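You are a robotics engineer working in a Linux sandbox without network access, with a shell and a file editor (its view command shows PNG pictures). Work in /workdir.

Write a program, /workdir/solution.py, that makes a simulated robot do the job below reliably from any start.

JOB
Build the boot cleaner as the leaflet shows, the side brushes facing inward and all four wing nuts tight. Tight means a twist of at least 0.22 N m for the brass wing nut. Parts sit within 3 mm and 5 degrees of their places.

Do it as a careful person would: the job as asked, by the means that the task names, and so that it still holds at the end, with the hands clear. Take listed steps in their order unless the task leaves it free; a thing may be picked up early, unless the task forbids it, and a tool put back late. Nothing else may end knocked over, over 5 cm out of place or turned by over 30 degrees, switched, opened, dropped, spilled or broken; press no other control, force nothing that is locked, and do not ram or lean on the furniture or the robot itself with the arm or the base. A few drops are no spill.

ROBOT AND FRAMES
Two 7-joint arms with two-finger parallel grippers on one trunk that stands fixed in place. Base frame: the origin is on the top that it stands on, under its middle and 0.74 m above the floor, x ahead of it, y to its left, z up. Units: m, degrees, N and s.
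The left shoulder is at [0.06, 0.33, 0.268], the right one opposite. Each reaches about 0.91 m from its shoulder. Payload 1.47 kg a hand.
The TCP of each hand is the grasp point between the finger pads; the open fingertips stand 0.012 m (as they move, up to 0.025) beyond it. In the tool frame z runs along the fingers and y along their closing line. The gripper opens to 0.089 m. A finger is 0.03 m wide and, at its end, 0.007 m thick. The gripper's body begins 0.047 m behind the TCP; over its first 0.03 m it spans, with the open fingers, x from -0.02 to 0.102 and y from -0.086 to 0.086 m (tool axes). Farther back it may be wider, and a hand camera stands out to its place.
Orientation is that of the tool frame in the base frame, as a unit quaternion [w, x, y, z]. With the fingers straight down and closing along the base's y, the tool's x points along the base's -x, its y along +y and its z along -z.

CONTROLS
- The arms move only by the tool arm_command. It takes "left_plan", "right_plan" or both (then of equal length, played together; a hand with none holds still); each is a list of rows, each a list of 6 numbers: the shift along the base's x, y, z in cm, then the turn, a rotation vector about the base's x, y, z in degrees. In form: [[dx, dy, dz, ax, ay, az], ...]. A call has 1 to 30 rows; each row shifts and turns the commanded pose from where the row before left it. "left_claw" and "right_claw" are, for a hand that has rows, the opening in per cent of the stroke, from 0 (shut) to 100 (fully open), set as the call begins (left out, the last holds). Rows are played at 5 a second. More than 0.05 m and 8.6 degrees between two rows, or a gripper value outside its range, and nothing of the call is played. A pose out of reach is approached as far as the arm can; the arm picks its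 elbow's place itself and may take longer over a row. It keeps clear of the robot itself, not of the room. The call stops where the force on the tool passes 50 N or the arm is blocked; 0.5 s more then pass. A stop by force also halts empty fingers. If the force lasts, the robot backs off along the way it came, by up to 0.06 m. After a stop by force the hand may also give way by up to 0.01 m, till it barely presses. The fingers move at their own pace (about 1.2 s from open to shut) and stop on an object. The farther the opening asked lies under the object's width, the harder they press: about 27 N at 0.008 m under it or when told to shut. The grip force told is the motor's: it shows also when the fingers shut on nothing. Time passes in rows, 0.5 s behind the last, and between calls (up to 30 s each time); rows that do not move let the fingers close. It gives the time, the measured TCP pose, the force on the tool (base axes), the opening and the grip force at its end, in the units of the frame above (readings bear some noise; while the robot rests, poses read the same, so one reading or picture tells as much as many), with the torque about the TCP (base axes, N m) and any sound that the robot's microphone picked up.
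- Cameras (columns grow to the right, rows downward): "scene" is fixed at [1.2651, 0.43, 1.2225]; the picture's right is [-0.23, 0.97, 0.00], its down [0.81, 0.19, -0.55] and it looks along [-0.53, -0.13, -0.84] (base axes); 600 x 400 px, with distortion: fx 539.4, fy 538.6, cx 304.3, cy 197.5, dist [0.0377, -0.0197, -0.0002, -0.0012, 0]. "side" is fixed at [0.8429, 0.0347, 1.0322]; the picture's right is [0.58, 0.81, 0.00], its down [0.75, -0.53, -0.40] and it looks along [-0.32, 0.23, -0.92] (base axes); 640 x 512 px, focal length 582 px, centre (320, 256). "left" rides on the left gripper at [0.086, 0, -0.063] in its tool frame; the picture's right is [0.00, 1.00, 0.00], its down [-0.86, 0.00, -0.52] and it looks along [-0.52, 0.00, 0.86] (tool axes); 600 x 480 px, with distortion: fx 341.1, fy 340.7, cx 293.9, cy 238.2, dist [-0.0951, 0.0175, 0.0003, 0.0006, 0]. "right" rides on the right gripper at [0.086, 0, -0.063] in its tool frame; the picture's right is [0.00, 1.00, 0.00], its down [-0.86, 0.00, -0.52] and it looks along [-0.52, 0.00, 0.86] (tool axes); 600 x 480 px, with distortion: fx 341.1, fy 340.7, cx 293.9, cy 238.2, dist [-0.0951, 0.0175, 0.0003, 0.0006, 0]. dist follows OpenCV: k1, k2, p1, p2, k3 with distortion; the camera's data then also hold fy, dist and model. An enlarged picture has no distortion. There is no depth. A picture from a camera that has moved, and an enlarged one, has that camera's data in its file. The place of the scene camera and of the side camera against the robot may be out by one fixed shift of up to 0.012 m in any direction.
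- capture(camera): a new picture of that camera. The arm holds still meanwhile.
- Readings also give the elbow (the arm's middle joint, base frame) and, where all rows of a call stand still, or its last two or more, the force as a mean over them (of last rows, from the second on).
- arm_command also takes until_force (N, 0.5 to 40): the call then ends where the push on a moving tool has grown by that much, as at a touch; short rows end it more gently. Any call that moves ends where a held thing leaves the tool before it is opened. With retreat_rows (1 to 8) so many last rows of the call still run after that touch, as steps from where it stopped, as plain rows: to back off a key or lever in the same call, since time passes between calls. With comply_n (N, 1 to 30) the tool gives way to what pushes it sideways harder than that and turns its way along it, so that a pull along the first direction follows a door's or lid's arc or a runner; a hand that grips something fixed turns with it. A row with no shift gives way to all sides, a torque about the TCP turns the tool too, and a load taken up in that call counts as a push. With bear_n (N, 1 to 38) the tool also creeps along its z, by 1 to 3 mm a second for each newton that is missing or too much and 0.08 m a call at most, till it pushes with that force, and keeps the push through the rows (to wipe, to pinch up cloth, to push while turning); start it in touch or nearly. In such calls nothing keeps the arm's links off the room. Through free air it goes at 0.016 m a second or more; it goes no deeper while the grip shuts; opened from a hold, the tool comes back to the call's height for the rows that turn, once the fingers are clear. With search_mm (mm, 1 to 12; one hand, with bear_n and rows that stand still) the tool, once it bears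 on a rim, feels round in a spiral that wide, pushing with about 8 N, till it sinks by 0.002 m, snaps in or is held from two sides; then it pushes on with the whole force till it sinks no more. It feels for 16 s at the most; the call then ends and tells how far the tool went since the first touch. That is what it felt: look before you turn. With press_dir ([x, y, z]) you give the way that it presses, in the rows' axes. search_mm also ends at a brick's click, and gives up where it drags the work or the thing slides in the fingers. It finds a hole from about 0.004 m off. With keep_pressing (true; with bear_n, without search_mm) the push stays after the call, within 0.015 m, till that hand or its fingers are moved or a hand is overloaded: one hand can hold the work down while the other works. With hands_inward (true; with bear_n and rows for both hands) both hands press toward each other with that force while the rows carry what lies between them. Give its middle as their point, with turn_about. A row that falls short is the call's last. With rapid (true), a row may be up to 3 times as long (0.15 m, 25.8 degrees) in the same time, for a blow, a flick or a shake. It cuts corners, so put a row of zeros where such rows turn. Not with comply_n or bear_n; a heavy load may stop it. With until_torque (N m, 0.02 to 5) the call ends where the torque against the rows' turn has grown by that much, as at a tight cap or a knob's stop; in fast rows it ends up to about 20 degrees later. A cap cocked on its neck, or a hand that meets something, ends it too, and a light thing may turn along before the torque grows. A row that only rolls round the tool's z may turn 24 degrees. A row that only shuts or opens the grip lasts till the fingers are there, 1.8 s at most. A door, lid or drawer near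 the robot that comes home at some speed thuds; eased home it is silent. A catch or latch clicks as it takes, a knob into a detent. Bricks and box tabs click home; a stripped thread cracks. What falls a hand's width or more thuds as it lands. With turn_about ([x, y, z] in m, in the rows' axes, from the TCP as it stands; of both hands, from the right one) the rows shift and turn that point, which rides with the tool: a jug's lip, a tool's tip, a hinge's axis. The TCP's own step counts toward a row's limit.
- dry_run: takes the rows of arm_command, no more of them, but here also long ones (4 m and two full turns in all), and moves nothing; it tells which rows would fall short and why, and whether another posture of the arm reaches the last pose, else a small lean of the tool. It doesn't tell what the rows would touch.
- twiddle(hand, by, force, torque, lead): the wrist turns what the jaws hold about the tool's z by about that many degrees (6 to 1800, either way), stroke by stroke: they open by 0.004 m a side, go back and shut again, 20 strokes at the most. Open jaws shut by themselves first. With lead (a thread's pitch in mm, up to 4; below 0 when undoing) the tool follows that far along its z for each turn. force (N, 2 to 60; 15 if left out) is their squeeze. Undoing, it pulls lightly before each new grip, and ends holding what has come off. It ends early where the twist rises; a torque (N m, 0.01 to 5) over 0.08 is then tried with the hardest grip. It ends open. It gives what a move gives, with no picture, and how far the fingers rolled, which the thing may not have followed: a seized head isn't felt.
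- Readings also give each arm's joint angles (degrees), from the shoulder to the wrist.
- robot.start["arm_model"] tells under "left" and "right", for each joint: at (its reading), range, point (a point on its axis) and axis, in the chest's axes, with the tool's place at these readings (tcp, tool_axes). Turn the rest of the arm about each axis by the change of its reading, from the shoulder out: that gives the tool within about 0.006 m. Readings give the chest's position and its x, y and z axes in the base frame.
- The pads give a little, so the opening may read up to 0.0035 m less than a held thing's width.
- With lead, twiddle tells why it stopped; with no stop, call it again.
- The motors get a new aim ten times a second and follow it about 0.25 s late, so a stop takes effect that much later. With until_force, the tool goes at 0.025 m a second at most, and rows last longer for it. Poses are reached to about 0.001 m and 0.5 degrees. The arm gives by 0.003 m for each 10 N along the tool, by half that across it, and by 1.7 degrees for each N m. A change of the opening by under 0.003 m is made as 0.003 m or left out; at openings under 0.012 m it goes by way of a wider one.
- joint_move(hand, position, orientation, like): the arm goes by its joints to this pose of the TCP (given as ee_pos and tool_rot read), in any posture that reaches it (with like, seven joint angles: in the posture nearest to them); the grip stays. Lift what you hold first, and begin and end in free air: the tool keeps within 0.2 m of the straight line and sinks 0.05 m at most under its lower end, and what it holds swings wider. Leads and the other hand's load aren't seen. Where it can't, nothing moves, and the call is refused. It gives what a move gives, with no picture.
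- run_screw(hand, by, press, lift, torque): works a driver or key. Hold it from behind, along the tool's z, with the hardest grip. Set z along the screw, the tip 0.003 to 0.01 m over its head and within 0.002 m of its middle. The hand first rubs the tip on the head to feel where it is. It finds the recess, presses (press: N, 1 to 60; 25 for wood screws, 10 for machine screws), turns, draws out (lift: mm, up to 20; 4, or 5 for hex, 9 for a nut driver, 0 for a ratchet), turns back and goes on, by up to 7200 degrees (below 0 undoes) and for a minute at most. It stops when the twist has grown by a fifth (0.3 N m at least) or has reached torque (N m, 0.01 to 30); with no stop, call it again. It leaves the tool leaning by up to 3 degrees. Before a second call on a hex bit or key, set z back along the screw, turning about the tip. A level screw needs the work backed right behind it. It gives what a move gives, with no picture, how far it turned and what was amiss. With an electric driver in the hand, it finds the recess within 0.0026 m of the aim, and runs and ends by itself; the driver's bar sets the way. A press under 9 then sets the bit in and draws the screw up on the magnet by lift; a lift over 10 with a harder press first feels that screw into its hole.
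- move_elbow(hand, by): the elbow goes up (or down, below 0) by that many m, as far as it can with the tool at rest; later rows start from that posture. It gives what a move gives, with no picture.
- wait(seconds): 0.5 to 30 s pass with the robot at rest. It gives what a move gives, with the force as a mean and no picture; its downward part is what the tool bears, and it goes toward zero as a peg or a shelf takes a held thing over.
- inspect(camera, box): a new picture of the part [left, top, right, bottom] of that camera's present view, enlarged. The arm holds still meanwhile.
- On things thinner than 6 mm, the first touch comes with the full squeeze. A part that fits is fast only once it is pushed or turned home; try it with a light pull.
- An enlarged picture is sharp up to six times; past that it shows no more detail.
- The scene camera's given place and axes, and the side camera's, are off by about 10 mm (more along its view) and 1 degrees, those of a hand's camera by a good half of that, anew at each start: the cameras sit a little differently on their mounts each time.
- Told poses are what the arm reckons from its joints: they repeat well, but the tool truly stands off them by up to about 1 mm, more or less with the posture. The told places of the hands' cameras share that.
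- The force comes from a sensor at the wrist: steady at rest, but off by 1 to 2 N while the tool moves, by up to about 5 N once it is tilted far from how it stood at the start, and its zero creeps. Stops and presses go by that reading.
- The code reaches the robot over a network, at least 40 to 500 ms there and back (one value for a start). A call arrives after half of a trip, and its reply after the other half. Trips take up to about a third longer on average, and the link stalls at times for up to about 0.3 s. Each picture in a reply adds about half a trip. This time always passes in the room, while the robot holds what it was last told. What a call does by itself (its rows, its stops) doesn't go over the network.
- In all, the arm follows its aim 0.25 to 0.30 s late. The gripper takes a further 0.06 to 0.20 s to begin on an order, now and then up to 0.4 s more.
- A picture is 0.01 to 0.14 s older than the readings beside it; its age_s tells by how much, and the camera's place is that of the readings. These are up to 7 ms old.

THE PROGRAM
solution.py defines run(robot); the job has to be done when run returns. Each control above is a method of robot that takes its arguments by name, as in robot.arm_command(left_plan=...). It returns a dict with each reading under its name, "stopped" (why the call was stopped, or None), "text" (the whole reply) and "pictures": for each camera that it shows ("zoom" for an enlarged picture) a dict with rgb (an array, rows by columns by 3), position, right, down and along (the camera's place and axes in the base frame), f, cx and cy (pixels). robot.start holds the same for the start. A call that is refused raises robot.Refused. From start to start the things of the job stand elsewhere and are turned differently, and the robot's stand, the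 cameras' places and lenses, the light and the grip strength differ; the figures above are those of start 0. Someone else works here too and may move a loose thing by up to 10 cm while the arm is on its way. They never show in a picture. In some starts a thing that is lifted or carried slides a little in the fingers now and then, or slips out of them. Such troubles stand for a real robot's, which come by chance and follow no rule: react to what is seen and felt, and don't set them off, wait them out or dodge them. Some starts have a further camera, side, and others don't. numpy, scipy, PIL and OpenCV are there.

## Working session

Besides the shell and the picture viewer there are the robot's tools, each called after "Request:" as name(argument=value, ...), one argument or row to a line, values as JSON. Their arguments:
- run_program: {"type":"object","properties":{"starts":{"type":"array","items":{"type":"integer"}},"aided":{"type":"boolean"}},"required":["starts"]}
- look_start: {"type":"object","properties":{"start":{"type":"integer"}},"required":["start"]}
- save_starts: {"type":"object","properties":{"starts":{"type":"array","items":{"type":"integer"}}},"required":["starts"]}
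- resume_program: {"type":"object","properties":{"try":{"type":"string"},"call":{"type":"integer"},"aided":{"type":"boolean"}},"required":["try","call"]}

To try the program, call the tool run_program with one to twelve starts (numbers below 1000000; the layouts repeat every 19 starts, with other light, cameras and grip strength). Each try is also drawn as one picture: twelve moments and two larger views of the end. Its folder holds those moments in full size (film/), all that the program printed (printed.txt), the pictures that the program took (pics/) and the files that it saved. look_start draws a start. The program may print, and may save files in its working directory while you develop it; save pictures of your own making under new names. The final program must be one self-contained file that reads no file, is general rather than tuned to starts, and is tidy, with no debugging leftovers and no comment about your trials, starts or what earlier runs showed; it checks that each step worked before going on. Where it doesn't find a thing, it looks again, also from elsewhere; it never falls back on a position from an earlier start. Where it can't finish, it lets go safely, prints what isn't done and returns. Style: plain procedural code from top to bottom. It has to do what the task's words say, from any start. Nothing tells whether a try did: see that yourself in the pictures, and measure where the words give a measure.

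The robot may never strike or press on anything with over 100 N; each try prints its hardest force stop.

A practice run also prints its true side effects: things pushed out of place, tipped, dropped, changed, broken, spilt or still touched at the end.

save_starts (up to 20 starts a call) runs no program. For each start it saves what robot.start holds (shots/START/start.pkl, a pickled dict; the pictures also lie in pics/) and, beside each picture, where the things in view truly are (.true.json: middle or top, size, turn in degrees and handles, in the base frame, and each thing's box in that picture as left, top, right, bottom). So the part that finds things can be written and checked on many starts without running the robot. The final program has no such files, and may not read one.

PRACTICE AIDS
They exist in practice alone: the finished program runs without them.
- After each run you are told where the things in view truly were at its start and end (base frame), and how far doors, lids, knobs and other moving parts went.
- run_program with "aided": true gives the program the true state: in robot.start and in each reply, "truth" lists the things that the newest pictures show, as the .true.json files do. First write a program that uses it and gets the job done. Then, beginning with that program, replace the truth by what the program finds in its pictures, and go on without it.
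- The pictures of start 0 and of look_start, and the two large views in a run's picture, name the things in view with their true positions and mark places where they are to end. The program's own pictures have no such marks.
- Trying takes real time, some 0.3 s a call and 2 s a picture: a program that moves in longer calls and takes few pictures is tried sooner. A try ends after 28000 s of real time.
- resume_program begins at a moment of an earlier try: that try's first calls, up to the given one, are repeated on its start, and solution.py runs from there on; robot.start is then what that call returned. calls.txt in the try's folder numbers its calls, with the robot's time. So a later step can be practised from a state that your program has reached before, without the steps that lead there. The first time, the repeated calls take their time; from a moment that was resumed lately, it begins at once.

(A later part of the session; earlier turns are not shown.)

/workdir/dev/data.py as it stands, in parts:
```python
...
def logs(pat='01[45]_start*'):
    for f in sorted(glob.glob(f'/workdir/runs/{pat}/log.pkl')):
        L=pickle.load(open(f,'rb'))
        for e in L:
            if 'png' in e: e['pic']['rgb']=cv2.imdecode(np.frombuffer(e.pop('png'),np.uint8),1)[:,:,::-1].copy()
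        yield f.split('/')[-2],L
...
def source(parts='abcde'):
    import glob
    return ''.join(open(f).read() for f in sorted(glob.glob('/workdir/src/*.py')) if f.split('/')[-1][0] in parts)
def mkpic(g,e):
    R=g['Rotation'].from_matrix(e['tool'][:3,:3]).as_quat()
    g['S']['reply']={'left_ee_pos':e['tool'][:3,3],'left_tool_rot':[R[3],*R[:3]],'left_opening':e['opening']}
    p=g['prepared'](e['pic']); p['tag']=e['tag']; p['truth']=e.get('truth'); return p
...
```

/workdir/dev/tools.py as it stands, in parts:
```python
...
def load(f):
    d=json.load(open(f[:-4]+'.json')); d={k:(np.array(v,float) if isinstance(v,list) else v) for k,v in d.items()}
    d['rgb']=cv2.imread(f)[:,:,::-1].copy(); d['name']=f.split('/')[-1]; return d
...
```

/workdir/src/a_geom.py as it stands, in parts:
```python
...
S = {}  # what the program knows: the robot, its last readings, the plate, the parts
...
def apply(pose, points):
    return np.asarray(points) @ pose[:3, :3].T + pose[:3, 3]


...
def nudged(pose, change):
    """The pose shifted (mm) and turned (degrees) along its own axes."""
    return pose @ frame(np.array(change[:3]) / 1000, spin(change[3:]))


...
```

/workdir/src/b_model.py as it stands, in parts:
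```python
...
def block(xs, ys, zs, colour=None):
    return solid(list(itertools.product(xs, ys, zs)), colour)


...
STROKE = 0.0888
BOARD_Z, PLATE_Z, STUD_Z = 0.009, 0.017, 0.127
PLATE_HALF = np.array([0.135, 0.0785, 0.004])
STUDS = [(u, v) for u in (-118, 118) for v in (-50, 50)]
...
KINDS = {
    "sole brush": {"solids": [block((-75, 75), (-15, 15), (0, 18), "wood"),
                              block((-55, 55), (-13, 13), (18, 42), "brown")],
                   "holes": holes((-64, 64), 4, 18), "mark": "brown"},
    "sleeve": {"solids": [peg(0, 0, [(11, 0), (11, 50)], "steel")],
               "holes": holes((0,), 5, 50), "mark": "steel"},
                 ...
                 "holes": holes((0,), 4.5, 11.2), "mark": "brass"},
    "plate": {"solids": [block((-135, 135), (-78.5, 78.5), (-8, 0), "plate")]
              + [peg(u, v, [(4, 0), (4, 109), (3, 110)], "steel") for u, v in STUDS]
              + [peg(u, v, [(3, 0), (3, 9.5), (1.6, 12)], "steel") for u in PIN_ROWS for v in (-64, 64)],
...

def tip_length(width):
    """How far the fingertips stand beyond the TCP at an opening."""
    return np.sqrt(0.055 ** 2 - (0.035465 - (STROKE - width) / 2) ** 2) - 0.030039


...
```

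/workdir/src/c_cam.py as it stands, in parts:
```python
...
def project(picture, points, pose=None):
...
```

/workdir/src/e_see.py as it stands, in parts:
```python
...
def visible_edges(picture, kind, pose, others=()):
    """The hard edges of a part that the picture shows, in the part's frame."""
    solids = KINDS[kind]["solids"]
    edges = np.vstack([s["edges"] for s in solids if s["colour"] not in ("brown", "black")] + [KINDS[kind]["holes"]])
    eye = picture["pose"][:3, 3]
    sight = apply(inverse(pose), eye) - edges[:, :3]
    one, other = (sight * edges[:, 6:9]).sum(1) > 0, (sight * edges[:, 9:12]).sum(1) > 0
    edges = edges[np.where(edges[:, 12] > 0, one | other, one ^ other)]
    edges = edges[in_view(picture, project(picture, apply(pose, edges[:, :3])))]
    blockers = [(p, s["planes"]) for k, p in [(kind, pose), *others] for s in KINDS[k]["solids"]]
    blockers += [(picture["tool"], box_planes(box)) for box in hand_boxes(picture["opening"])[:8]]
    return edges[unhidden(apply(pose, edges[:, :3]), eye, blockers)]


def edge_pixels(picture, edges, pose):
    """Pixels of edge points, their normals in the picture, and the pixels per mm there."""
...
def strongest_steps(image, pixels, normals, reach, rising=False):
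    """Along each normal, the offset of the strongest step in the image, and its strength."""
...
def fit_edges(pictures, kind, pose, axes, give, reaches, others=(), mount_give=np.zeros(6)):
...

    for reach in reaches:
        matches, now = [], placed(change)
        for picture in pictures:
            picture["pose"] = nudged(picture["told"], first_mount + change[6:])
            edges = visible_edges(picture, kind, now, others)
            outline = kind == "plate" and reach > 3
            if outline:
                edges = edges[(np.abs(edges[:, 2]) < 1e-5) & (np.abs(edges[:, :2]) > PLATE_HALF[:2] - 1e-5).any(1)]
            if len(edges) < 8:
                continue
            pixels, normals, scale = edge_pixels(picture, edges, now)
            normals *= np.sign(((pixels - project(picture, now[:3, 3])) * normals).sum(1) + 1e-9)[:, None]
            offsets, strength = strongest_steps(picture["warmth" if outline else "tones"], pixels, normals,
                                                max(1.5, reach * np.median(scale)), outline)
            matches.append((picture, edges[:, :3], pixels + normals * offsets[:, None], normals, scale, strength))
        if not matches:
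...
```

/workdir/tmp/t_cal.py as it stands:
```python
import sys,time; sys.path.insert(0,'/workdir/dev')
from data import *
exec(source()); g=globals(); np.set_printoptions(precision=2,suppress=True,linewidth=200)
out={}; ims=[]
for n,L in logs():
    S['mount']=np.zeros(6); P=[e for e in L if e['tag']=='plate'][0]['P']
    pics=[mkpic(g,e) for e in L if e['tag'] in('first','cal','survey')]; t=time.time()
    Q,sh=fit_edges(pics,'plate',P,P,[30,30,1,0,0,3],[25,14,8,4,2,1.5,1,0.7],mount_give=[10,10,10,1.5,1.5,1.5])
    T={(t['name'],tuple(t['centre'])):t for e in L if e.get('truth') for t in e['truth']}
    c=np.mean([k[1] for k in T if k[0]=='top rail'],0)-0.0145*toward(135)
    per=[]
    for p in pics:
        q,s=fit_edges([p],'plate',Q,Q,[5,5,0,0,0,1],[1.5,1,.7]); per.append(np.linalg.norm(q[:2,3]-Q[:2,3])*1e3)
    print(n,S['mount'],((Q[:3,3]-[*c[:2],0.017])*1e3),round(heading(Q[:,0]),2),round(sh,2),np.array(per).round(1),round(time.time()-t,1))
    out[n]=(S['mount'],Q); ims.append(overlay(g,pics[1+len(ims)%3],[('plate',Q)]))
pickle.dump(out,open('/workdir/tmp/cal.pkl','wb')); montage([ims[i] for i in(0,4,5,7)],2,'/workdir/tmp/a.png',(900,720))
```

```bash
cd /workdir && cat > tmp/t0.py <<'E'
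import sys,time; sys.path.insert(0,'/workdir/dev')
from data import *
for n,L in logs():
    e=L[0]; print(n,{k:(np.round(v,4).tolist() if k!='model' else v) for k,v in e['pic'].items() if k in('f','fy','cx','cy','dist','age_s','model')})
print(L[0]['pic'].keys()); print(L[2]['truth'])
print([e['tag'] for e in L])
E
OMP_NUM_THREADS=1 python3 tmp/t0.py; OMP_NUM_THREADS=1 python3 tmp/t_cal.py
```

```text
014_start20 {'f': 341.1, 'cx': 293.9, 'cy': 238.2, 'fy': 340.7, 'dist': [-0.0951, 0.0175, 0.0003, 0.0006, 0.0], 'model': 'radial', 'age_s': 0.048}
014_start21 {'f': 341.1, 'cx': 293.9, 'cy': 238.2, 'fy': 340.7, 'dist': [-0.0951, 0.0175, 0.0003, 0.0006, 0.0], 'model': 'radial', 'age_s': 0.087}
014_start22 {'f': 341.1, 'cx': 293.9, 'cy': 238.2, 'fy': 340.7, 'dist': [-0.0951, 0.0175, 0.0003, 0.0006, 0.0], 'model': 'radial', 'age_s': 0.049}
014_start23 {'f': 341.1, 'cx': 293.9, 'cy': 238.2, 'fy': 340.7, 'dist': [-0.0951, 0.0175, 0.0003, 0.0006, 0.0], 'model': 'radial', 'age_s': 0.023}
015_start24 {'f': 341.1, 'cx': 293.9, 'cy': 238.2, 'fy': 340.7, 'dist': [-0.0951, 0.0175, 0.0003, 0.0006, 0.0], 'model': 'radial', 'age_s': 0.038}
015_start26 {'f': 341.1, 'cx': 293.9, 'cy': 238.2, 'fy': 340.7, 'dist': [-0.0951, 0.0175, 0.0003, 0.0006, 0.0], 'model': 'radial', 'age_s': 0.036}
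015_start27 {'f': 341.1, 'cx': 293.9, 'cy': 238.2, 'fy': 340.7, 'dist': [-0.0951, 0.0175, 0.0003, 0.0006, 0.0], 'model': 'radial', 'age_s': 0.043}
015_start30 {'f': 341.1, 'cx': 293.9, 'cy': 238.2, 'fy': 340.7, 'dist': [-0.0951, 0.0175, 0.0003, 0.0006, 0.0], 'model': 'radial', 'age_s': 0.038}
015_start32 {'f': 341.1, 'cx': 293.9, 'cy': 238.2, 'fy': 340.7, 'dist': [-0.0951, 0.0175, 0.0003, 0.0006, 0.0], 'model': 'radial', 'age_s': 0.029}
015_start33 {'f': 341.1, 'cx': 293.9, 'cy': 238.2, 'fy': 340.7, 'dist': [-0.0951, 0.0175, 0.0003, 0.0006, 0.0], 'model': 'radial', 'age_s': 0.027}
015_start34 {'f': 341.1, 'cx': 293.9, 'cy': 238.2, 'fy': 340.7, 'dist': [-0.0951, 0.0175, 0.0003, 0.0006, 0.0], 'model': 'radial', 'age_s': 0.049}
015_start35 {'f': 341.1, 'cx': 293.9, 'cy': 238.2, 'fy': 340.7, 'dist': [-0.0951, 0.0175, 0.0003, 0.0006, 0.0], 'model': 'radial', 'age_s': 0.103}
015_start36 {'f': 341.1, 'cx': 293.9, 'cy': 238.2, 'fy': 340.7, 'dist': [-0.0951, 0.0175, 0.0003, 0.0006, 0.0], 'model': 'radial', 'age_s': 0.019}
015_start37 {'f': 341.1, 'cx': 293.9, 'cy': 238.2, 'fy': 340.7, 'dist': [-0.0951, 0.0175, 0.0003, 0.0006, 0.0], 'model': 'radial', 'age_s': 0.031}
dict_keys(['position', 'right', 'down', 'along', 'f', 'cx', 'cy', 'fy', 'dist', 'model', 'age_s', 'pose', 'rgb'])
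[{'name': 'sole brush', 'centre': [0.315, 0.223, 0.03], 'size': [0.03, 0.15, 0.042], 'yaw': 45.0, 'tilt': 0, 'foot_top_z': [0.009, 0.051]}, {'name': 'sole brush', 'centre': [0.271, 0.179, 0.03], 'size': [0.03, 0.15, 0.042], 'yaw': 45.0, 'tilt': 0, 'foot_top_z': [0.009, 0.051]}, {'name': 'sole brush', 'centre': [0.583, 0.491, 0.03], 'size': [0.03, 0.15, 0.042], 'yaw': 45.0, 'tilt': 0, 'foot_top_z': [0.009, 0.051]}, {'name': 'sole brush', 'centre': [0.627, 0.535, 0.03], 'size': [0.03, 0.15, 0.042], 'yaw': 45.0, 'tilt': 0, 'foot_top_z': [0.009, 0.051]}, {'name': 'side brush', 'centre': [0.22, 0.128, 0.029], 'size': [0.052, 0.15, 0.04], 'yaw': 45.0, 'tilt': 0, 'foot_top_z': [0.009, 0.049]}, {'name': 'top rail', 'centre': [0.172, 0.08, 0.021], 'size': [0.024, 0.15, 0.009], 'yaw': 45.0, 'tilt': 0, 'foot_top_z': [0.016, 0.025]}, {'name': 'side brush', 'centre': [0.623, 0.639, 0.029], 'size': [0.052, 0.15, 0.04], 'yaw': -127.0, 'tilt': 0, 'foot_top_z': [0.009, 0.049]}, {'name': 'top rail', 'centre': [0.726, 0.634, 0.021], 'size': [0.024, 0.15, 0.009], 'yaw': 45.0, 'tilt': 0, 'foot_top_z': [0.016, 0.025]}, {'name': 'spacer sleeve', 'centre': [0.32, 0.042, 0.034], 'size': [0.022, 0.022, 0.05], 'yaw': -137.0, 'tilt': 0, 'foot_top_z': [0.009, 0.059]}, {'name': 'spacer sleeve', 'centre': [0.392, 0.136, 0.034], 'size': [0.022, 0.022, 0.05], 'yaw': 99.0, 'tilt': 0, 'foot_top_z': [0.009, 0.059]}, {'name': 'spacer sleeve', 'centre': [0.645, 0.383, 0.034], 'size': [0.022, 0.022, 0.05], 'yaw': 35.0, 'tilt': 0, 'foot_top_z': [0.009, 0.059]}, {'name': 'spacer sleeve', 'centre': [0.684, 0.418, 0.034], 'size': [0.022, 0.022, 0.05], 'yaw': -112.0, 'tilt': 0, 'foot_top_z': [0.009, 0.059]}, {'name': 'brass wing nut', 'centre': [0.463, 0.114, 0.017], 'size': [0.04, 0.017, 0.021], 'yaw': 89.0, 'tilt':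 90, 'foot_top_z': [0.008, 0.027]}, {'name': 'brass wing nut', 'centre': [0.441, 0.046, 0.01], 'size': [0.04, 0.017, 0.021], 'yaw': -124.0, 'tilt': 80, 'foot_top_z': [-0.001, 0.021]}, {'name': 'brass wing nut', 'centre': [0.79, 0.463, 0.017], 'size': [0.04, 0.017, 0.021], 'yaw': 179.0, 'tilt': 90, 'foot_top_z': [0.008, 0.027]}, {'name': 'brass wing nut', 'centre': [0.554, 0.173, 0.017], 'size': [0.04, 0.017, 0.021], 'yaw': -7.0, 'tilt': 90, 'foot_top_z': [0.008, 0.027]}]
['first', 'plate', 'cal', 'cal', 'cal', 'survey', 'survey', 'survey', 'top rail', 'side brush', 'spacer sleeve', 'sole brush', 'brass wing nut', 'spacer sleeve', 'brass wing nut', 'brass wing nut', 'brass wing nut', 'side brush', 'top rail']
014_start20 [-3.47  0.05  1.03 -0.33  0.67  0.12] [ 0.76 -1.73  0.3 ] 44.76 0.31 [0.2 0.5 0.4 0.4 0.5 0.2 0.6] 2.2
014_start21 [-7.    3.84 -9.99  0.12  0.53  0.2 ] [ 0.65 -0.24  0.04] 45.03 0.28 [0.5 0.2 0.1 0.2 0.7 0.1 0.7] 1.5
014_start22 [-3.11 -0.43  0.62 -0.06  0.12 -0.83] [-0.26 -0.95  0.18] 45.1 0.34 [0.3 0.2 0.2 0.1 0.9 0.4 0.6] 2.1
014_start23 [ 4.2   3.13  2.81  0.23 -0.37 -0.65] [ 0.69 -0.63  0.27] 44.94 0.27 [0.1 0.1 0.4 0.3 0.5 0.5 1. ] 1.3
015_start24 [-2.64 -3.97 14.56  0.65  0.04 -0.29] [-0.23  0.62  0.25] 45.22 0.28 [0.3 0.2 0.2 0.1 0.3 0.2 0.8] 1.1
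015_start26 [-2.75  0.08 -2.37 -0.26  0.34 -0.03] [ 1.1  -0.53  0.46] 45.24 0.33 [0.  0.4 0.1 0.6 0.3 0.8 1. ] 1.0
015_start27 [7.52 6.9  5.59 0.15 0.11 0.11] [0.7  0.66 0.1 ] 45.0 0.28 [0.5 0.2 0.3 0.2 0.9 0.6 0.5] 1.2
015_start30 [ 6.63 -0.22  7.59 -0.1  -0.35  0.07] [ 0.07 -0.07  0.2 ] 45.03 0.3 [0.3 0.5 0.2 0.  0.6 0.1 0.6] 1.0
015_start32 [-0.37  3.63 -3.38 -0.12  1.02  0.15] [ 1.15 -1.76  0.46] 45.18 0.26 [0.2 0.5 0.3 0.4 0.4 0.2 0.8] 1.2
015_start33 [ 4.28  1.84 10.04  0.3  -0.46 -0.3 ] [ 1.86 -0.37  0.18] 45.15 0.27 [0.2 0.1 0.2 0.2 0.3 0.6 0.8] 1.2
015_start34 [-0.83 -2.7  -1.35  0.67  0.18 -0.22] [-0.3  -0.18 -0.12] 45.09 0.31 [0.3 0.2 0.3 0.3 0.3 0.5 0.8] 1.3
015_start35 [ 6.4  -1.34 -2.72  0.46 -0.09  0.41] [-0.38 -1.59  0.36] 45.02 0.31 [0.3 0.3 0.3 0.2 0.7 0.7 0.7] 1.0
015_start36 [-3.98  5.36  2.61  0.53  0.21 -0.63] [-0.38 -0.55  0.53] 44.95 0.31 [0.5 0.2 0.4 0.2 1.  0.3 0.8] 1.0
015_start37 [ 5.28  3.98  8.78  0.3  -0.65 -0.01] [1.21 0.08 0.25] 44.77 0.33 [0.2 0.5 0.2 0.1 1.  0.2 0.3] 1.0
```

```bash
cd /workdir && cat > tmp/t1.py <<'E'
import sys,time; sys.path.insert(0,'/workdir/dev')
from data import *
exec(source()); g=globals()
cal=pickle.load(open('tmp/cal.pkl','rb')); ims=[]
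for n,L in logs('015_start2[67]'):
    S['mount'],Q=cal[n]
    for e in [e for e in L if e['tag']=='cal'][:2]:
        p=mkpic(g,e); k=3
        im=cv2.resize(p['rgb'],None,fx=k,fy=k,interpolation=cv2.INTER_CUBIC)
        E=visible_edges(p,'plate',Q)
        for q in project(p,apply(Q,E[:,:3])): cv2.circle(im,(int((q[0]*k+1)*16),int((q[1]*k+1)*16)),14,(255,0,0),-1,cv2.LINE_AA,4)
        ims.append(im)
cv2.imwrite('tmp/a.png',ims[0][:,:,::-1]); cv2.imwrite('tmp/b.png',ims[3][:,:,::-1])
E
OMP_NUM_THREADS=1 python3 tmp/t1.py
```

```text
(no output)
```

View /workdir/tmp/b.png

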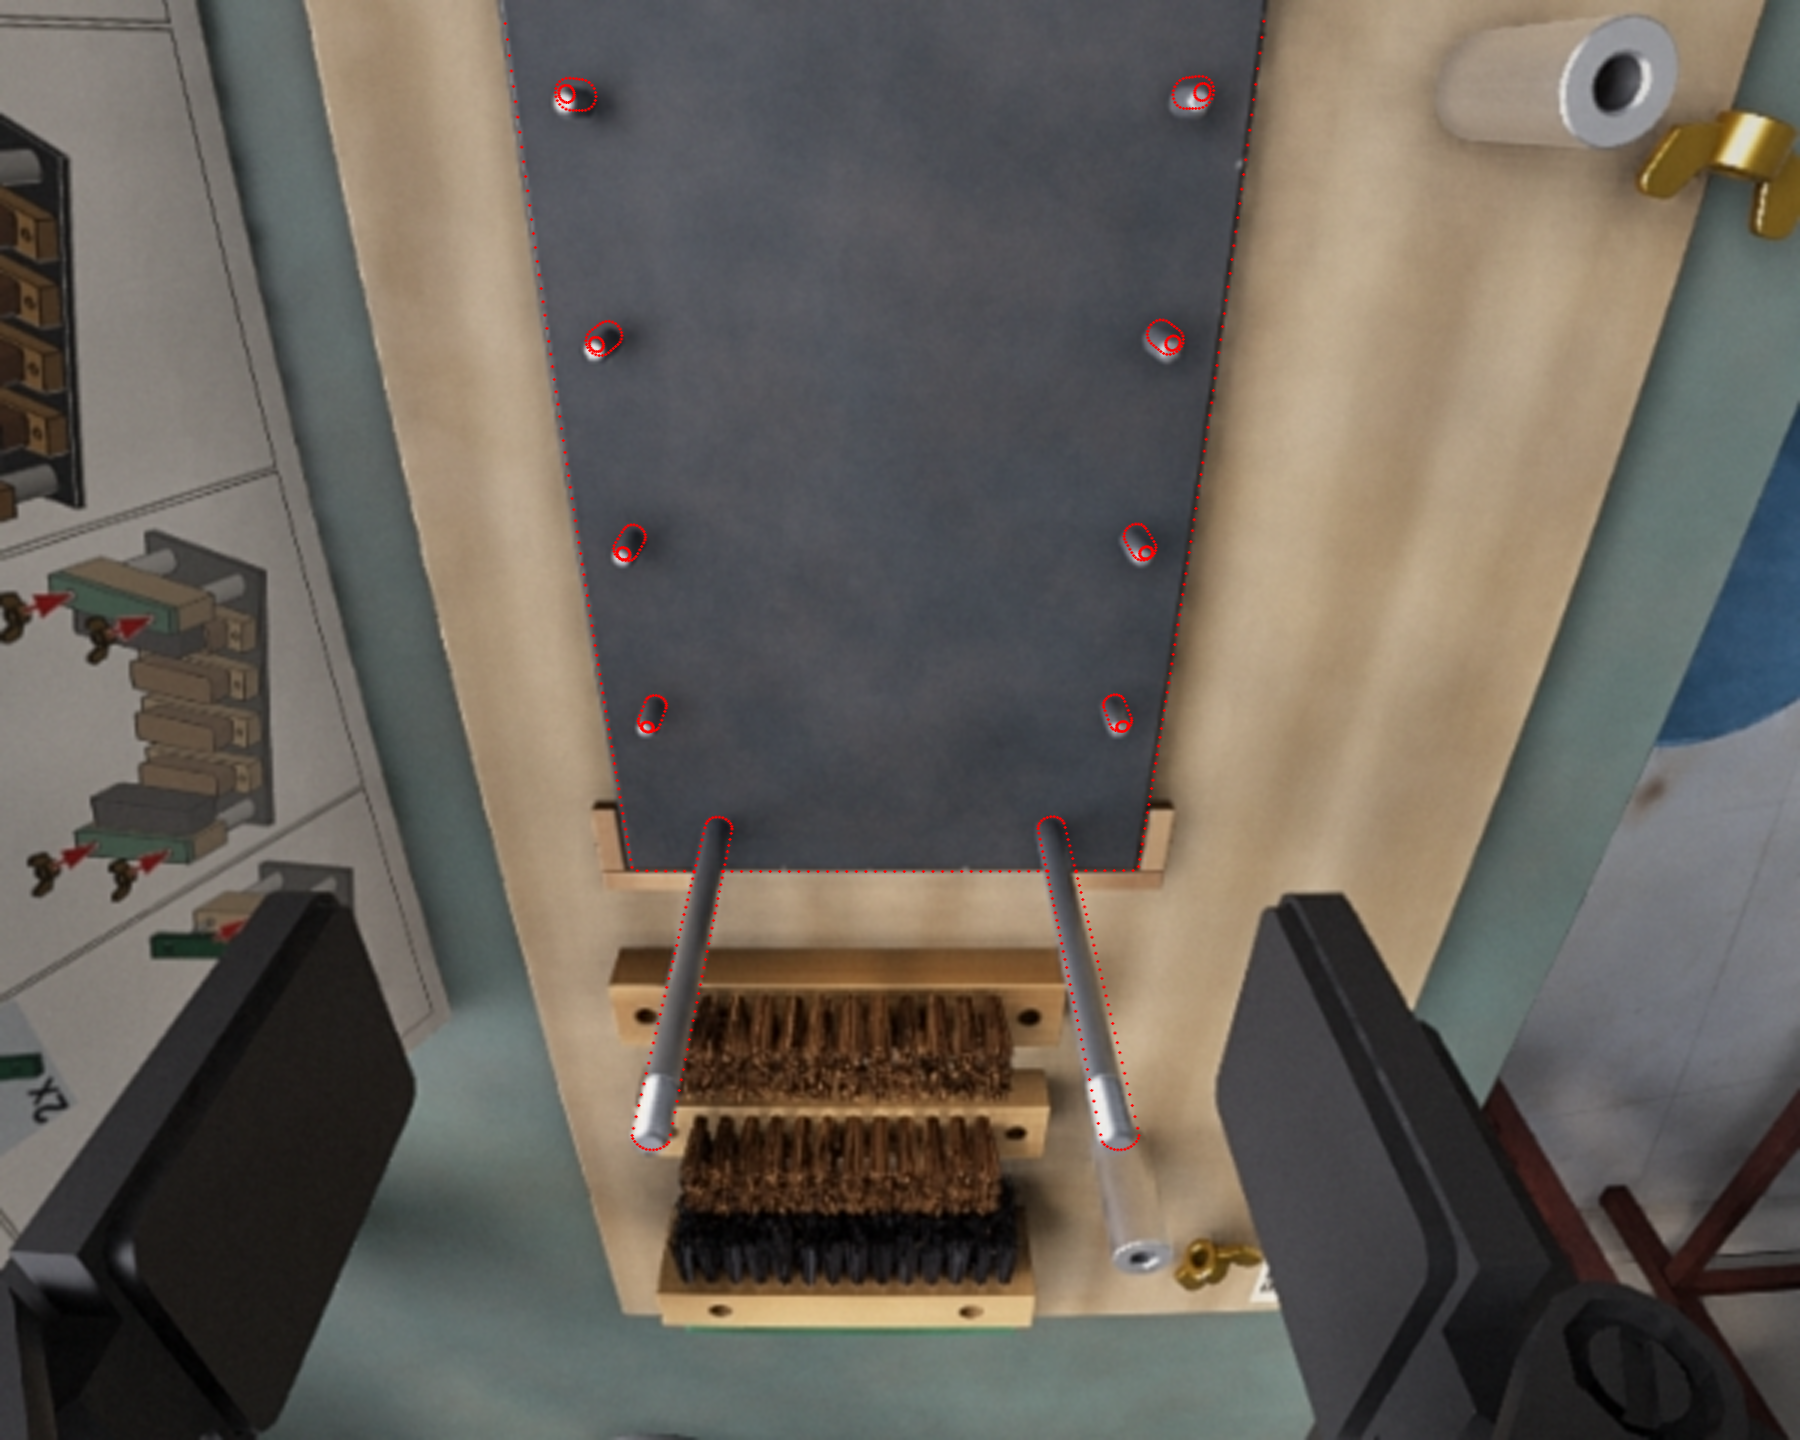

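```bash
cd /workdir && python3 -c "
import json;print([t for t in json.load(open('start0/pics/000_scene.true.json'))['things'] if 'base' in t['name']])" 2>/dev/null || python3 -c "
import json;print([t for t in json.load(open('shots/0/pics/000_scene.true.json'))['things'] if 'base' in t['name']])"
cat > tmp/t2.py <<'E'
import sys,time; sys.path.insert(0,'/workdir/dev')
from data import *
exec(source()); g=globals(); np.set_printoptions(precision=2,suppress=True,linewidth=200)
cal=pickle.load(open('tmp/cal.pkl','rb'))
# per view free camera pose; measure geometry consistency
def feats(p,Q):
    E=visible_edges(p,'plate',Q); x=E[:,:3]
    top=np.abs(x[:,2])<1e-5
    long_=top&(np.abs(x[:,1])>0.0784)&(np.abs(x[:,0])<0.1)
    end=top&(np.abs(x[:,0])>0.1349)&(np.abs(x[:,1])<0.042)
    stud=(np.abs(np.abs(x[:,0])-0.118)<0.0045)&(np.abs(np.abs(x[:,1])-0.05)<0.0045)&(x[:,2]>0.004)
    side=stud&(np.abs(E[:,5])>0.99); cap=stud&(x[:,2]>0.108)&~side
    pin=(np.abs(x[:,0])<0.08)&(np.abs(np.abs(x[:,1])-0.064)<0.004)&(np.abs(E[:,5])>0.99)&(x[:,2]>0)
    t=np.select([long_,end,side&(x[:,2]<0.09),side,cap,pin],[0,1,2,3,4,5],-1)
    return E[t>=0],t[t>=0]
rows=[]
for n,L in logs():
    S['mount'],Q=cal[n]; pics=[mkpic(g,e) for e in L if e['tag'] in('first','cal','survey')]
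    ch=np.zeros(17)
    def model(E,t,c):
        x=E[:,:3].copy()
        x[t==0,1]+=np.sign(x[t==0,1])*c[11]/1e3; x[t==1,0]+=np.sign(x[t==1,0])*c[12]/1e3
        s=(t>=2)&(t<=4); cen=np.sign(x[:,:2])*[.118,.05]; rad=(x[:,:2]-cen)/0.004
        x[t==2,:2]+=rad[t==2]*c[13]/1e3; x[t==3,:2]+=rad[t==3]*c[14]/1e3; x[t==4,2]+=c[15]/1e3
        return x
    def res(c,M):
        Qn=nudged(Q,[c[6],c[7],c[8],0,0,c[9]]); out=[]
        for p,E,t,found,nrm,sc,st in M:
            q=dict(p,f=p['f']*(1+c[10]/100),fy=p['fy']*(1+c[10]/100))
            out.append(((project(q,apply(Qn,model(E,t,c)),nudged(p['told'],cal[n][0]+c[:6]))-found)*nrm).sum(1))
        return np.concatenate(out)
    for reach in (3,2,2,1.5):
        M=[]; Qn=nudged(Q,[ch[6],ch[7],ch[8],0,0,ch[9]])
        for p in pics:
            q=dict(p,f=p['f']*(1+ch[10]/100),fy=p['fy']*(1+ch[10]/100),pose=nudged(p['told'],cal[n][0]+ch[:6]))
            E,t=feats(q,Qn); E2=E.copy(); E2[:,:3]=model(E,t,ch)
            px,nr,sc=edge_pixels(q,E2,Qn); off,st=strongest_steps(p['tones'],px,nr,reach)
            k=(st>0.06)&(t<5); M.append((p,E[k],t[k],(px+nr*off[:,None])[k],nr[k],sc[k],st[k]))
        give=np.array([10,10,10,2,2,2,5,5,3,2,1,1,1,1,1,2,1.])
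        ch=least_squares(lambda c:np.r_[res(c,M),0.3*c/give],ch,loss='soft_l1',f_scale=0.3).x
    r=res(ch,M); t=np.concatenate([m[2] for m in M])
    print(n,'dm',ch[:6],'pl',ch[6:10],'f%',ch[10].round(2),'W,L,r,r2,h',ch[11:16],'mad',np.array([np.median(np.abs(r[t==k])) for k in range(5)]))
    rows.append(ch)
print(np.mean(rows,0),'\n',np.std(rows,0))
E
OMP_NUM_THREADS=1 python3 tmp/t2.py
```

```text
[]
014_start20 dm [-1.27 -0.89 -2.01 -0.24  0.2  -0.13] pl [-0.15  0.86 -0.51  0.21] f% -0.39 W,L,r,r2,h [ 1.8   1.16 -0.16  0.11  2.79] mad [0.12 0.15 0.4  0.17 0.23]
014_start21 dm [ 0.18 -1.52 -2.58 -0.26 -0.04  0.02] pl [-0.4   0.5  -1.22 -0.03] f% -0.09 W,L,r,r2,h [ 1.78  1.08 -0.28  0.12  2.96] mad [0.16 0.11 0.29 0.19 0.25]
014_start22 dm [ 0.32 -0.63 -2.36 -0.22 -0.09  0.11] pl [0.46 0.48 0.5  0.01] f% -0.24 W,L,r,r2,h [ 1.58  0.74 -0.24  0.08  2.16] mad [0.15 0.28 0.27 0.31 0.41]
014_start23 dm [-0.68 -1.6  -2.19 -0.33  0.06  0.05] pl [ 0.14  0.41 -0.01  0.06] f% -0.08 W,L,r,r2,h [ 1.42  0.38 -0.54  0.21  1.71] mad [0.11 0.14 0.28 0.16 0.34]
015_start24 dm [-0.5  -0.95 -3.23 -0.25  0.07  0.07] pl [-0.01  0.39  0.35 -0.03] f% 0.38 W,L,r,r2,h [ 1.29  0.15 -0.41 -0.1   1.25] mad [0.16 0.18 0.29 0.28 0.4 ]
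015_start26 dm [-0.15  0.11 -3.46 -0.1  -0.02  0.08] pl [ 0.06  0.67  0.88 -0.17] f% 0.24 W,L,r,r2,h [ 1.18  0.36 -0.28  0.2   1.68] mad [0.2  0.11 0.42 0.36 0.21]
015_start27 dm [-0.34 -0.9  -2.29 -0.27  0.13 -0.08] pl [-0.32  0.38  0.33  0.06] f% -0.47 W,L,r,r2,h [ 1.74  0.9  -0.13  0.07  2.15] mad [0.13 0.14 0.31 0.23 0.4 ]
015_start30 dm [-0.35 -0.3  -2.63 -0.09  0.04  0.07] pl [ 0.06  0.15  0.18 -0.01] f% 0.3 W,L,r,r2,h [ 1.16  0.13 -0.25 -0.09  1.72] mad [0.11 0.11 0.18 0.17 0.23]
015_start32 dm [-0.12  0.63 -2.89 -0.04 -0.03 -0.02] pl [0.14 0.59 1.11 0.03] f% -0.2 W,L,r,r2,h [ 1.35  0.5  -0.19 -0.02  2.16] mad [0.15 0.13 0.19 0.36 0.26]
015_start33 dm [ 0.09 -0.36 -2.12 -0.17 -0.02  0.05] pl [-0.18  0.56  0.11 -0.15] f% -0.47 W,L,r,r2,h [ 1.75  1.13 -0.45 -0.13  2.93] mad [0.11 0.14 0.21 0.39 0.2 ]
015_start34 dm [-0.25 -1.15 -2.84 -0.26 -0.01  0.04] pl [ 0.29  0.26 -0.76  0.  ] f% 0.07 W,L,r,r2,h [ 1.72  0.95 -0.36  0.13  2.89] mad [0.15 0.19 0.31 0.23 0.24]
015_start35 dm [-0.26 -1.6  -1.45 -0.29 -0.    0.09] pl [ 0.39  0.48 -0.52 -0.07] f% -0.32 W,L,r,r2,h [ 1.67  0.76 -0.25  0.1   2.03] mad [0.13 0.23 0.39 0.25 0.35]
015_start36 dm [-0.44 -0.27 -2.46 -0.01  0.03  0.07] pl [ 0.05  0.44 -1.37  0.1 ] f% 0.19 W,L,r,r2,h [ 1.54  0.68 -0.14  0.04  2.46] mad [0.16 0.14 0.33 0.26 0.33]
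015_start37 dm [-0.43 -1.11 -2.23 -0.23  0.11 -0.13] pl [-0.36  0.46 -1.02  0.2 ] f% 0.26 W,L,r,r2,h [ 1.36  0.4  -0.28  0.07  2.  ] mad [0.11 0.09 0.23 0.28 0.46]
[-0.3  -0.75 -2.48 -0.2   0.03  0.02  0.01  0.47 -0.14  0.02 -0.06  1.52  0.67 -0.28  0.06  2.21  0.  ] 
 [0.38 0.63 0.5  0.1  0.08 0.08 0.26 0.16 0.75 0.11 0.29 0.22 0.34 0.12 0.1  0.51 0.  ]
```

```bash
cd /workdir && python3 - <<'E'
s=open('tmp/t2.py').read()
s=s.replace("ch=np.zeros(17)","ch=np.zeros(21); ch[11]=1.5; ch[15]=2; ch[2]=-2.4")
s=s.replace("        return x\n","        x[s,:2]+=np.sign(x[s,:2])*c[16:18]/1e3; x[t==5,:2]+=np.sign(x[t==5,:2])*c[18:20]/1e3\n        return x\n")
s=s.replace("give=np.array([10,10,10,2,2,2,5,5,3,2,1,1,1,1,1,2,1.])","give=np.array([10,10,10,2,2,2,5,5,3,2,.001,5,5,1,1,5,5,5,3,3,1.])")
s=s.replace("&(t<5)","&(t<6)").replace("ch[11:16]","ch[11:20]").replace("range(5)","range(6)")
open('tmp/t3.py','w').write(s)
E
OMP_NUM_THREADS=1 python3 tmp/t3.py | cut -c1-230; grep -h -o '"name": "[a-z ]*"' shots/0/pics/*.true.json | sort | uniq -c
```

```text
014_start20 dm [-1.39 -0.82 -3.26 -0.2   0.21 -0.13] pl [-0.1   0.89 -1.04  0.21] f% -0.0 W,L,r,r2,h [ 1.98  1.52 -0.08  0.15  3.35  0.33  0.07  0.04  0.02] mad [0.12 0.15 0.25 0.19 0.23 0.24]
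014_start21 dm [ 0.08 -1.75 -2.94 -0.27 -0.02  0.02] pl [-0.42  0.51 -1.86 -0.02] f% -0.0 W,L,r,r2,h [ 1.96  1.39 -0.29  0.16  3.25  0.32  0.1   0.17 -0.04] mad [0.15 0.13 0.25 0.16 0.22 0.21]
014_start22 dm [ 0.33 -1.44 -3.02 -0.26 -0.11  0.1 ] pl [ 0.4  0.5 -1.8 -0. ] f% -0.0 W,L,r,r2,h [ 2.08  1.86 -0.19  0.16  3.33  0.84  0.32  0.13  0.3 ] mad [0.16 0.17 0.26 0.2  0.34 0.4 ]
014_start23 dm [-0.77 -3.25 -1.76 -0.48  0.06  0.06] pl [ 0.21  0.44 -2.49  0.04] f% -0.0 W,L,r,r2,h [ 1.84  1.16 -0.29  0.2   3.01  0.14 -0.02 -0.13 -0.2 ] mad [0.13 0.18 0.35 0.24 0.24 0.37]
015_start24 dm [-0.61 -1.23 -2.46 -0.22  0.08  0.08] pl [ 0.14  0.4  -0.93 -0.07] f% 0.0 W,L,r,r2,h [ 1.7   0.88 -0.35  0.02  3.44  0.02  0.04  0.17 -0.3 ] mad [0.15 0.31 0.23 0.26 0.17 0.28]
015_start26 dm [ 0.22 -1.6  -2.83 -0.23 -0.1   0.08] pl [ 0.01  0.67 -2.22 -0.15] f% 0.0 W,L,r,r2,h [ 2.    1.66 -0.19  0.19  2.52  1.28  0.39  0.38  0.14] mad [0.21 0.12 0.42 0.31 0.22 0.2 ]
015_start27 dm [-0.44 -0.88 -3.7  -0.21  0.14 -0.08] pl [-0.28  0.4  -1.14  0.05] f% -0.0 W,L,r,r2,h [2.14 1.68 0.03 0.06 3.51 0.44 0.17 0.05 0.07] mad [0.14 0.17 0.32 0.29 0.42 0.27]
015_start30 dm [-0.4  -1.13 -1.64 -0.18  0.06  0.05] pl [ 0.14  0.17 -0.76  0.01] f% 0.0 W,L,r,r2,h [ 1.33  0.38 -0.22  0.1   1.93  0.03 -0.   -0.14 -0.37] mad [0.13 0.15 0.43 0.19 0.18 0.31]
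015_start32 dm [-0.36 -0.18 -3.07 -0.13 -0.   -0.  ] pl [ 0.1   0.61  0.33 -0.05] f% -0.0 W,L,r,r2,h [ 1.45  0.54 -0.36 -0.05  2.61 -0.01 -0.12 -0.2  -0.54] mad [0.14 0.13 0.21 0.22 0.2  0.31]
015_start33 dm [-0.1  -0.84 -3.07 -0.2   0.02  0.05] pl [-0.23  0.55 -1.13 -0.11] f% -0.0 W,L,r,r2,h [ 1.96  1.54 -0.41 -0.12  3.75  0.13  0.01  0.3  -0.15] mad [0.12 0.12 0.21 0.43 0.28 0.36]
015_start34 dm [ 0.   -1.41 -2.75 -0.26 -0.06  0.05] pl [ 0.41  0.31 -1.68 -0.01] f% -0.0 W,L,r,r2,h [ 1.99  1.51 -0.24  0.14  3.52  0.13  0.01 -0.13 -0.01] mad [0.15 0.22 0.29 0.19 0.21 0.25]
015_start35 dm [-0.15 -1.64 -2.53 -0.24 -0.04  0.09] pl [ 0.43  0.5  -2.24 -0.1 ] f% -0.0 W,L,r,r2,h [ 2.    1.78 -0.18  0.17  3.74  0.36  0.06  0.01 -0.03] mad [0.15 0.17 0.43 0.19 0.4  0.32]
015_start36 dm [-0.55 -0.53 -2.07 -0.03  0.05  0.07] pl [ 0.07  0.47 -2.22  0.08] f% -0.0 W,L,r,r2,h [ 1.76  1.25 -0.09  0.06  2.98  0.22 -0.    0.01 -0.05] mad [0.17 0.13 0.35 0.21 0.29 0.22]
015_start37 dm [-0.33 -1.33 -1.52 -0.22  0.1  -0.13] pl [-0.37  0.47 -1.95  0.21] f% -0.0 W,L,r,r2,h [ 1.57  0.87 -0.3   0.14  2.48  0.18 -0.04 -0.19 -0.24] mad [0.1  0.11 0.28 0.14 0.22 0.24]
[-0.32 -1.29 -2.61 -0.22  0.03  0.02  0.04  0.49 -1.51  0.01 -0.    1.84  1.29 -0.22  0.1   3.1   0.32  0.07  0.03 -0.1   0.  ] 
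 [0.43 0.69 0.63 0.09 0.09 0.08 0.27 0.16 0.74 0.1  0.   0.24 0.44 0.12 0.09 0.52 0.34 0.13 0.17 0.21 0.  ]
     16 "name": "brass wing nut"
      8 "name": "side brush"
     16 "name": "sole brush"
     16 "name": "spacer sleeve"
      8 "name": "top rail"
```

```bash
cd /workdir && cat > dev/lay.py <<'E'
import json,glob,numpy as np
def layout(s):
    T={}
    for f in glob.glob(f'/workdir/shots/{s}/pics/*.true.json'):
        for t in json.load(open(f))['things']: T[(t['name'],tuple(t['centre']))]=t
    T=list(T.values()); r=[t for t in T if t['name']=='top rail']
    d=np.array(r[0]['centre'][:2])-r[1]['centre'][:2]; d*=np.sign(d[0]); a=np.arctan2(d[1],d[0])
    u=np.array([np.cos(a),np.sin(a)]); v=np.array([-u[1],u[0]])
    c=np.mean([t['centre'][:2] for t in r],0)-0.0145*v
    return T,c,np.degrees(a),u,v
if __name__=='__main__':
  for s in range(19):
    T,c,a,u,v=layout(s); o=f'{s} c({c[0]:.3f},{c[1]:.3f}) a{a:.0f}'
    for nm,k in(('brass wing nut','N'),('spacer sleeve','S'),('sole brush','B'),('side brush','D'),('top rail','R')):
        o+=' '+k
        for t in sorted([t for t in T if t['name']==nm],key=lambda t:t['centre'][0]+t['centre'][1]):
            p=np.array(t['centre'][:2])-c; U,V=p@u*1e3,p@v*1e3; r=np.hypot(t['centre'][0]-.06,t['centre'][1]-.33); y=(t['yaw']-a+180)%360-180
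            if k=='N': o+=f"({U:.0f},{V:.0f},z{t['centre'][2]*1e3:.0f},y{y:.0f},t{t['tilt']},r{r*100:.0f})"
            elif k=='S': o+=f"({U:.0f},{V:.0f})"+(f"t{t['tilt']}" if t['tilt'] else '')
            elif abs(V-14)>4 or abs((y+90)%180-90)>2 or t['tilt']: o+=f"({U:.0f},{V:.0f},y{y:.0f})"+(f"t{t['tilt']}" if t['tilt'] else '')
            elif k=='D': o+=f"[{U:.0f},y{y:.0f}]"
    print(o)
E
python3 dev/lay.py
```

```text
0 c(0.459,0.347) a45 N(-160,-188,z17,y174,t90,r48)(39,-186,z17,y162,t90,r56)(107,-187,z17,y110,t90,r61)(175,-174,z17,y-32,t90,r65) S(-267,-138)(-36,-139)(72,-127)(264,-87) B D[-324,y0][324,y-180] R
1 c(0.530,0.347) a45 N(-148,-163,z17,y59,t90,r52)(-42,-203,z8,y-110,t90,r60)(12,-204,z9,y97,t90,r63)(62,-181,z17,y53,t90,r65) S(-326,-121)(-258,-104)(190,-110)(260,-133) B D[-324,y0][324,y-180] R
2 c(0.530,0.347) a45 N(-310,-162,z17,y-5,t90,r48)(-214,-188,z17,y-2,t90,r52)(-140,-147,z17,y120,t90,r51)(197,-142,z17,y6,t90,r71) S(-212,-135)(-58,-128)(-6,-117)(284,-87) B D[-324,y0](307,-150,y92) R
3 c(0.530,0.347) a45 N(-192,-179,z17,y128,t90,r52)(67,-171,z17,y2,t90,r64)(233,-173,z17,y158,t90,r76)(284,-159,z17,y120,t90,r79) S(-278,-138)(-81,-121)(170,-130)(247,-97) B(-267,70,y3) D[-324,y0](320,72,y-170) R
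4 c(0.459,0.347) a45 N(-317,-188,z17,y76,t90,r46)(-164,-183,z17,y-16,t90,r47)(-101,-198,z10,y-168,t78,r51)(-10,-171,z17,y133,t90,r52) S(-279,-94)(108,-125)(190,-121)(293,-89) B(-192,38,y-174) D[-324,y0][324,y-180] R
5 c(0.530,0.347) a45 N(-343,-150,z17,y154,t90,r47)(-120,-140,z20,y0,t0,r51)(-45,-209,z8,y-83,t90,r61)(10,-191,z17,y46,t90,r62) S(-180,-138)(-64,-121)(73,-138)(281,-97) B D[-324,y0][324,y-180] R
6 c(0.424,0.312) a45 N(-96,-158,z17,y88,t90,r45)(15,-192,z17,y136,t90,r53)(120,-190,z17,y104,t90,r59)(297,-114,z17,y116,t90,r66) S(-169,-121)(-16,-138)(204,-96)(250,-121) B D[-324,y0][324,y-180] R
7 c(0.530,0.347) a45 N(-268,-170,z17,y-116,t90,r50)(-151,-171,z17,y-50,t90,r53)(-66,-192,z17,y140,t90,r58)(1,-217,z11,y-172,t0,r64) S(-315,-119)(-259,-107)(113,-126)(289,-98) B D[-324,y0][324,y-180] R
8 c(0.530,0.347) a45 N(-362,-145,z17,y-43,t90,r47)(67,-193,z17,y-103,t90,r66)(134,-181,z17,y-62,t90,r69)(226,-193,z17,y60,t90,r77) S(-283,-94)(81,-133)(169,-133)(288,-88) B D[-324,y0](308,103,y179) R
9 c(0.530,0.347) a45 N(-268,-173,z17,y-107,t90,r50)(-16,-183,z17,y-82,t90,r60)(109,-191,z17,y9,t90,r68)(192,-150,z17,y159,t90,r71) S(-324,-140)(-231,-108)(187,-100)(250,-121) B D(-316,-5,y6)[324,y-180] R
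10 c(0.530,0.347) a45 N(-151,-157,z17,y-21,t90,r52)(47,-150,z17,y-33,t90,r61)(123,-186,z17,y163,t90,r69)(303,-137,z17,y-103,t90,r79) S(-305,-127)(-228,-100)(104,-109)(234,-99) B D[-324,y0][324,y-180] R
11 c(0.459,0.347) a45 N(-389,-104,z17,y175,t90,r39)(-225,-179,z17,y-180,t90,r46)(64,-158,z17,y-10,t90,r56)(161,-187,z17,y-62,t90,r65) S(-324,-133)(-114,-129)(-14,-127)(173,-101) B(-177,-58,y-8) D[-324,y0][324,y-180] R
12 c(0.530,0.347) a45 N(-317,-167,z17,y144,t90,r49)(-70,-181,z17,y49,t90,r57)(32,-204,z9,y124,t90,r65)(198,-175,z17,y168,t90,r73) S(-98,-111)(-26,-123)(91,-121)(142,-121) B(-209,-21,y-179) D[-324,y0](320,-97,y-178) R
13 c(0.530,0.347) a45 N(-367,-133,z17,y-90,t90,r45)(-136,-212,z11,y-159,t0,r57)(-14,-152,z17,y75,t90,r58)(115,-159,z17,y24,t90,r66) S(-287,-104)(-73,-139)(76,-111)(250,-121) B(-196,-44,y-172) D[-324,y0][324,y-180] R
14 c(0.459,0.347) a45 N(-382,-114,z17,y-94,t90,r39)(-297,-193,z17,y132,t90,r46)(47,-177,z17,y70,t90,r56)(361,-101,z17,y123,t90,r75) S(-259,-109)(-147,-110)(190,-121)(269,-101) B D[-324,y0][324,y-180] R
15 c(0.530,0.347) a45 N(-322,-167,z17,y177,t90,r49)(-63,-198,z10,y-166,t79,r59)(3,-161,z17,y90,t90,r59)(154,-208,z11,y-144,t0,r73) S(-318,-100)(-228,-92)(11,-109)(164,-89) B D[-324,y0](330,96,y178) R
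16 c(0.459,0.347) a45 N(-142,-166,z17,y150,t90,r46)(-40,-189,z17,y66,t90,r53)(93,-183,z17,y93,t90,r60)(184,-181,z17,y28,t90,r66) S(-324,-110)(-238,-124)(211,-102)(250,-121) B(-191,34,y172) D[-324,y0](310,-192,y-95) R
17 c(0.495,0.382) a45 N(-404,-101,z17,y-35,t90,r38)(-170,-190,z17,y-58,t90,r49)(-34,-164,z17,y-82,t90,r53)(122,-213,z8,y-52,t90,r67) S(-314,-135)(-190,-120)(167,-130)(181,-87) B D[-325,y0](321,89,y-178) R
18 c(0.459,0.347) a45 N(-226,-200,z10,y-169,t80,r48)(-162,-167,z17,y44,t90,r46)(-56,-190,z17,y-52,t90,r52)(316,-152,z17,y134,t90,r74) S(-314,-117)(-197,-101)(157,-106)(209,-109) B D[-324,y0](322,91,y-172) R
```

```bash
cd /workdir && python3 - <<'E'
s=open('src/b_model.py').read()
s=s.replace("BOARD_Z, PLATE_Z, STUD_Z = 0.009, 0.017, 0.127","BOARD_Z, PLATE_Z, STUD_Z = 0.009, 0.017, 0.129")
s=s.replace("PLATE_HALF = np.array([0.135, 0.0785, 0.004])","PLATE_HALF = np.array([0.1358, 0.08, 0.004])")
s=s.replace('block((-135, 135), (-78.5, 78.5), (-8, 0), "plate")','block((-135.8, 135.8), (-80, 80), (-8, 0), "plate")')
s=s.replace('[(4, 0), (4, 109), (3, 110)]','[(3.9, 0), (3.9, 111.2), (3, 112.2)]')
s=s.replace('''def tip_length''','''def hard_edges(kind):
    """Edge points that show well: none of bristles, and of the plate only its rim and its studs."""
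    edges = np.vstack([s["edges"] for s in KINDS[kind]["solids"][:5] if s["colour"] not in ("brown", "black")]
                      + [KINDS[kind]["holes"]])
    if kind == "plate":
        u, v, z = np.abs(edges[:, 0]), np.abs(edges[:, 1]), edges[:, 2]
        edges = edges[(z > 0.004) | ((np.abs(z) < 1e-5) & ((u < 0.1) | (v < 0.042)))]
    return edges


def tip_length''')
open('src/b_model.py','w').write(s)
s=open('src/e_see.py').read()
s=s.replace('''    solids = KINDS[kind]["solids"]
    edges = np.vstack([s["edges"] for s in solids if s["colour"] not in ("brown", "black")] + [KINDS[kind]["holes"]])
    eye = picture["pose"][:3, 3]
''','''    edges, eye = hard_edges(kind), picture["pose"][:3, 3]
''')
s=s.replace('''edges = edges[(np.abs(edges[:, 2]) < 1e-5) & (np.abs(edges[:, :2]) > PLATE_HALF[:2] - 1e-5).any(1)]''','''edges = edges[edges[:, 2] < 0.001]''')
open('src/e_see.py','w').write(s)
s=open('tmp/t_cal.py').read()
s=s.replace("[25,14,8,4,2,1.5,1,0.7]","[25,14,8,4,3,2,2,1.5,1,1,0.7]")
open('tmp/t_cal.py','w').write(s)
E
OMP_NUM_THREADS=1 python3 tmp/t_cal.py; OMP_NUM_THREADS=1 python3 tmp/t1.py
```

```text
014_start20 [-4.85 -0.75 -1.86 -0.58  0.88 -0.01] [ 0.11 -1.3   0.53] 44.98 0.51 [0.1 0.1 0.3 0.1 0.1 0.2 0.1] 0.8
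014_start21 [ -6.83   2.45 -12.89  -0.15   0.49   0.22] [ 0.05 -0.09 -0.2 ] 45.0 0.51 [0.  0.2 0.2 0.1 0.4 0.3 0.2] 0.8
014_start22 [-2.65 -1.47 -1.87 -0.3  -0.02 -0.72] [-0.25 -0.34  0.19] 45.04 0.55 [0.2 0.1 0.2 0.1 0.5 0.4 0.3] 0.8
014_start23 [ 3.45  0.38  0.12 -0.28 -0.31 -0.6 ] [ 0.41 -0.02 -0.14] 44.99 0.48 [0.2 0.  0.1 0.1 0.7 0.1 0. ] 0.7
015_start24 [-3.1  -5.67 12.05  0.32  0.04 -0.19] [-0.59  1.16 -0.15] 45.11 0.43 [0.2 0.1 0.3 0.  0.5 0.2 0.2] 0.7
015_start26 [-2.62 -0.71 -4.85 -0.46  0.25  0.05] [0.58 0.06 0.05] 45.05 0.49 [0.1 0.1 0.2 0.  0.3 0.  0.1] 0.7
015_start27 [ 7.48  6.04  2.46 -0.1   0.19  0.  ] [0.29 0.69 0.52] 45.05 0.48 [0.1 0.1 0.4 0.1 0.5 0.3 0.2] 0.7
015_start30 [ 6.1  -1.07  5.26 -0.28 -0.29  0.13] [-0.01  0.3  -0.35] 45.01 0.48 [0.3 0.1 0.5 0.1 0.3 0.2 0.5] 0.7
015_start32 [ 0.27  2.51 -5.99 -0.36  0.88  0.14] [ 0.95 -1.12  0.14] 45.06 0.42 [0.  0.1 0.  0.1 0.6 0.3 0.2] 0.7
015_start33 [ 4.51  0.56  7.25 -0.01 -0.49 -0.24] [ 1.37 -0.07  0.29] 44.97 0.42 [0.1 0.2 0.1 0.  1.3 0.1 0.2] 0.7
015_start34 [-0.96 -3.89 -4.25  0.36  0.13 -0.16] [-0.25  0.35  0.02] 45.06 0.52 [0.1 0.1 0.2 0.1 0.1 0.1 0.1] 0.7
015_start35 [ 6.26 -2.85 -5.14  0.16 -0.12  0.49] [-0.41 -0.98  0.19] 44.9 0.51 [0.3 0.1 0.3 0.1 1.  0.  0.2] 0.7
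015_start36 [-4.34  4.91  0.27  0.44  0.22 -0.57] [-0.65 -0.08 -0.46] 45.03 0.54 [0.1 0.1 0.4 0.2 0.3 0.4 0.1] 0.7
015_start37 [ 4.54  2.99  6.75  0.07 -0.48 -0.12] [ 0.54  0.21 -0.72] 44.97 0.57 [0.2 0.1 0.2 0.1 0.  0.  0.2] 0.7
```

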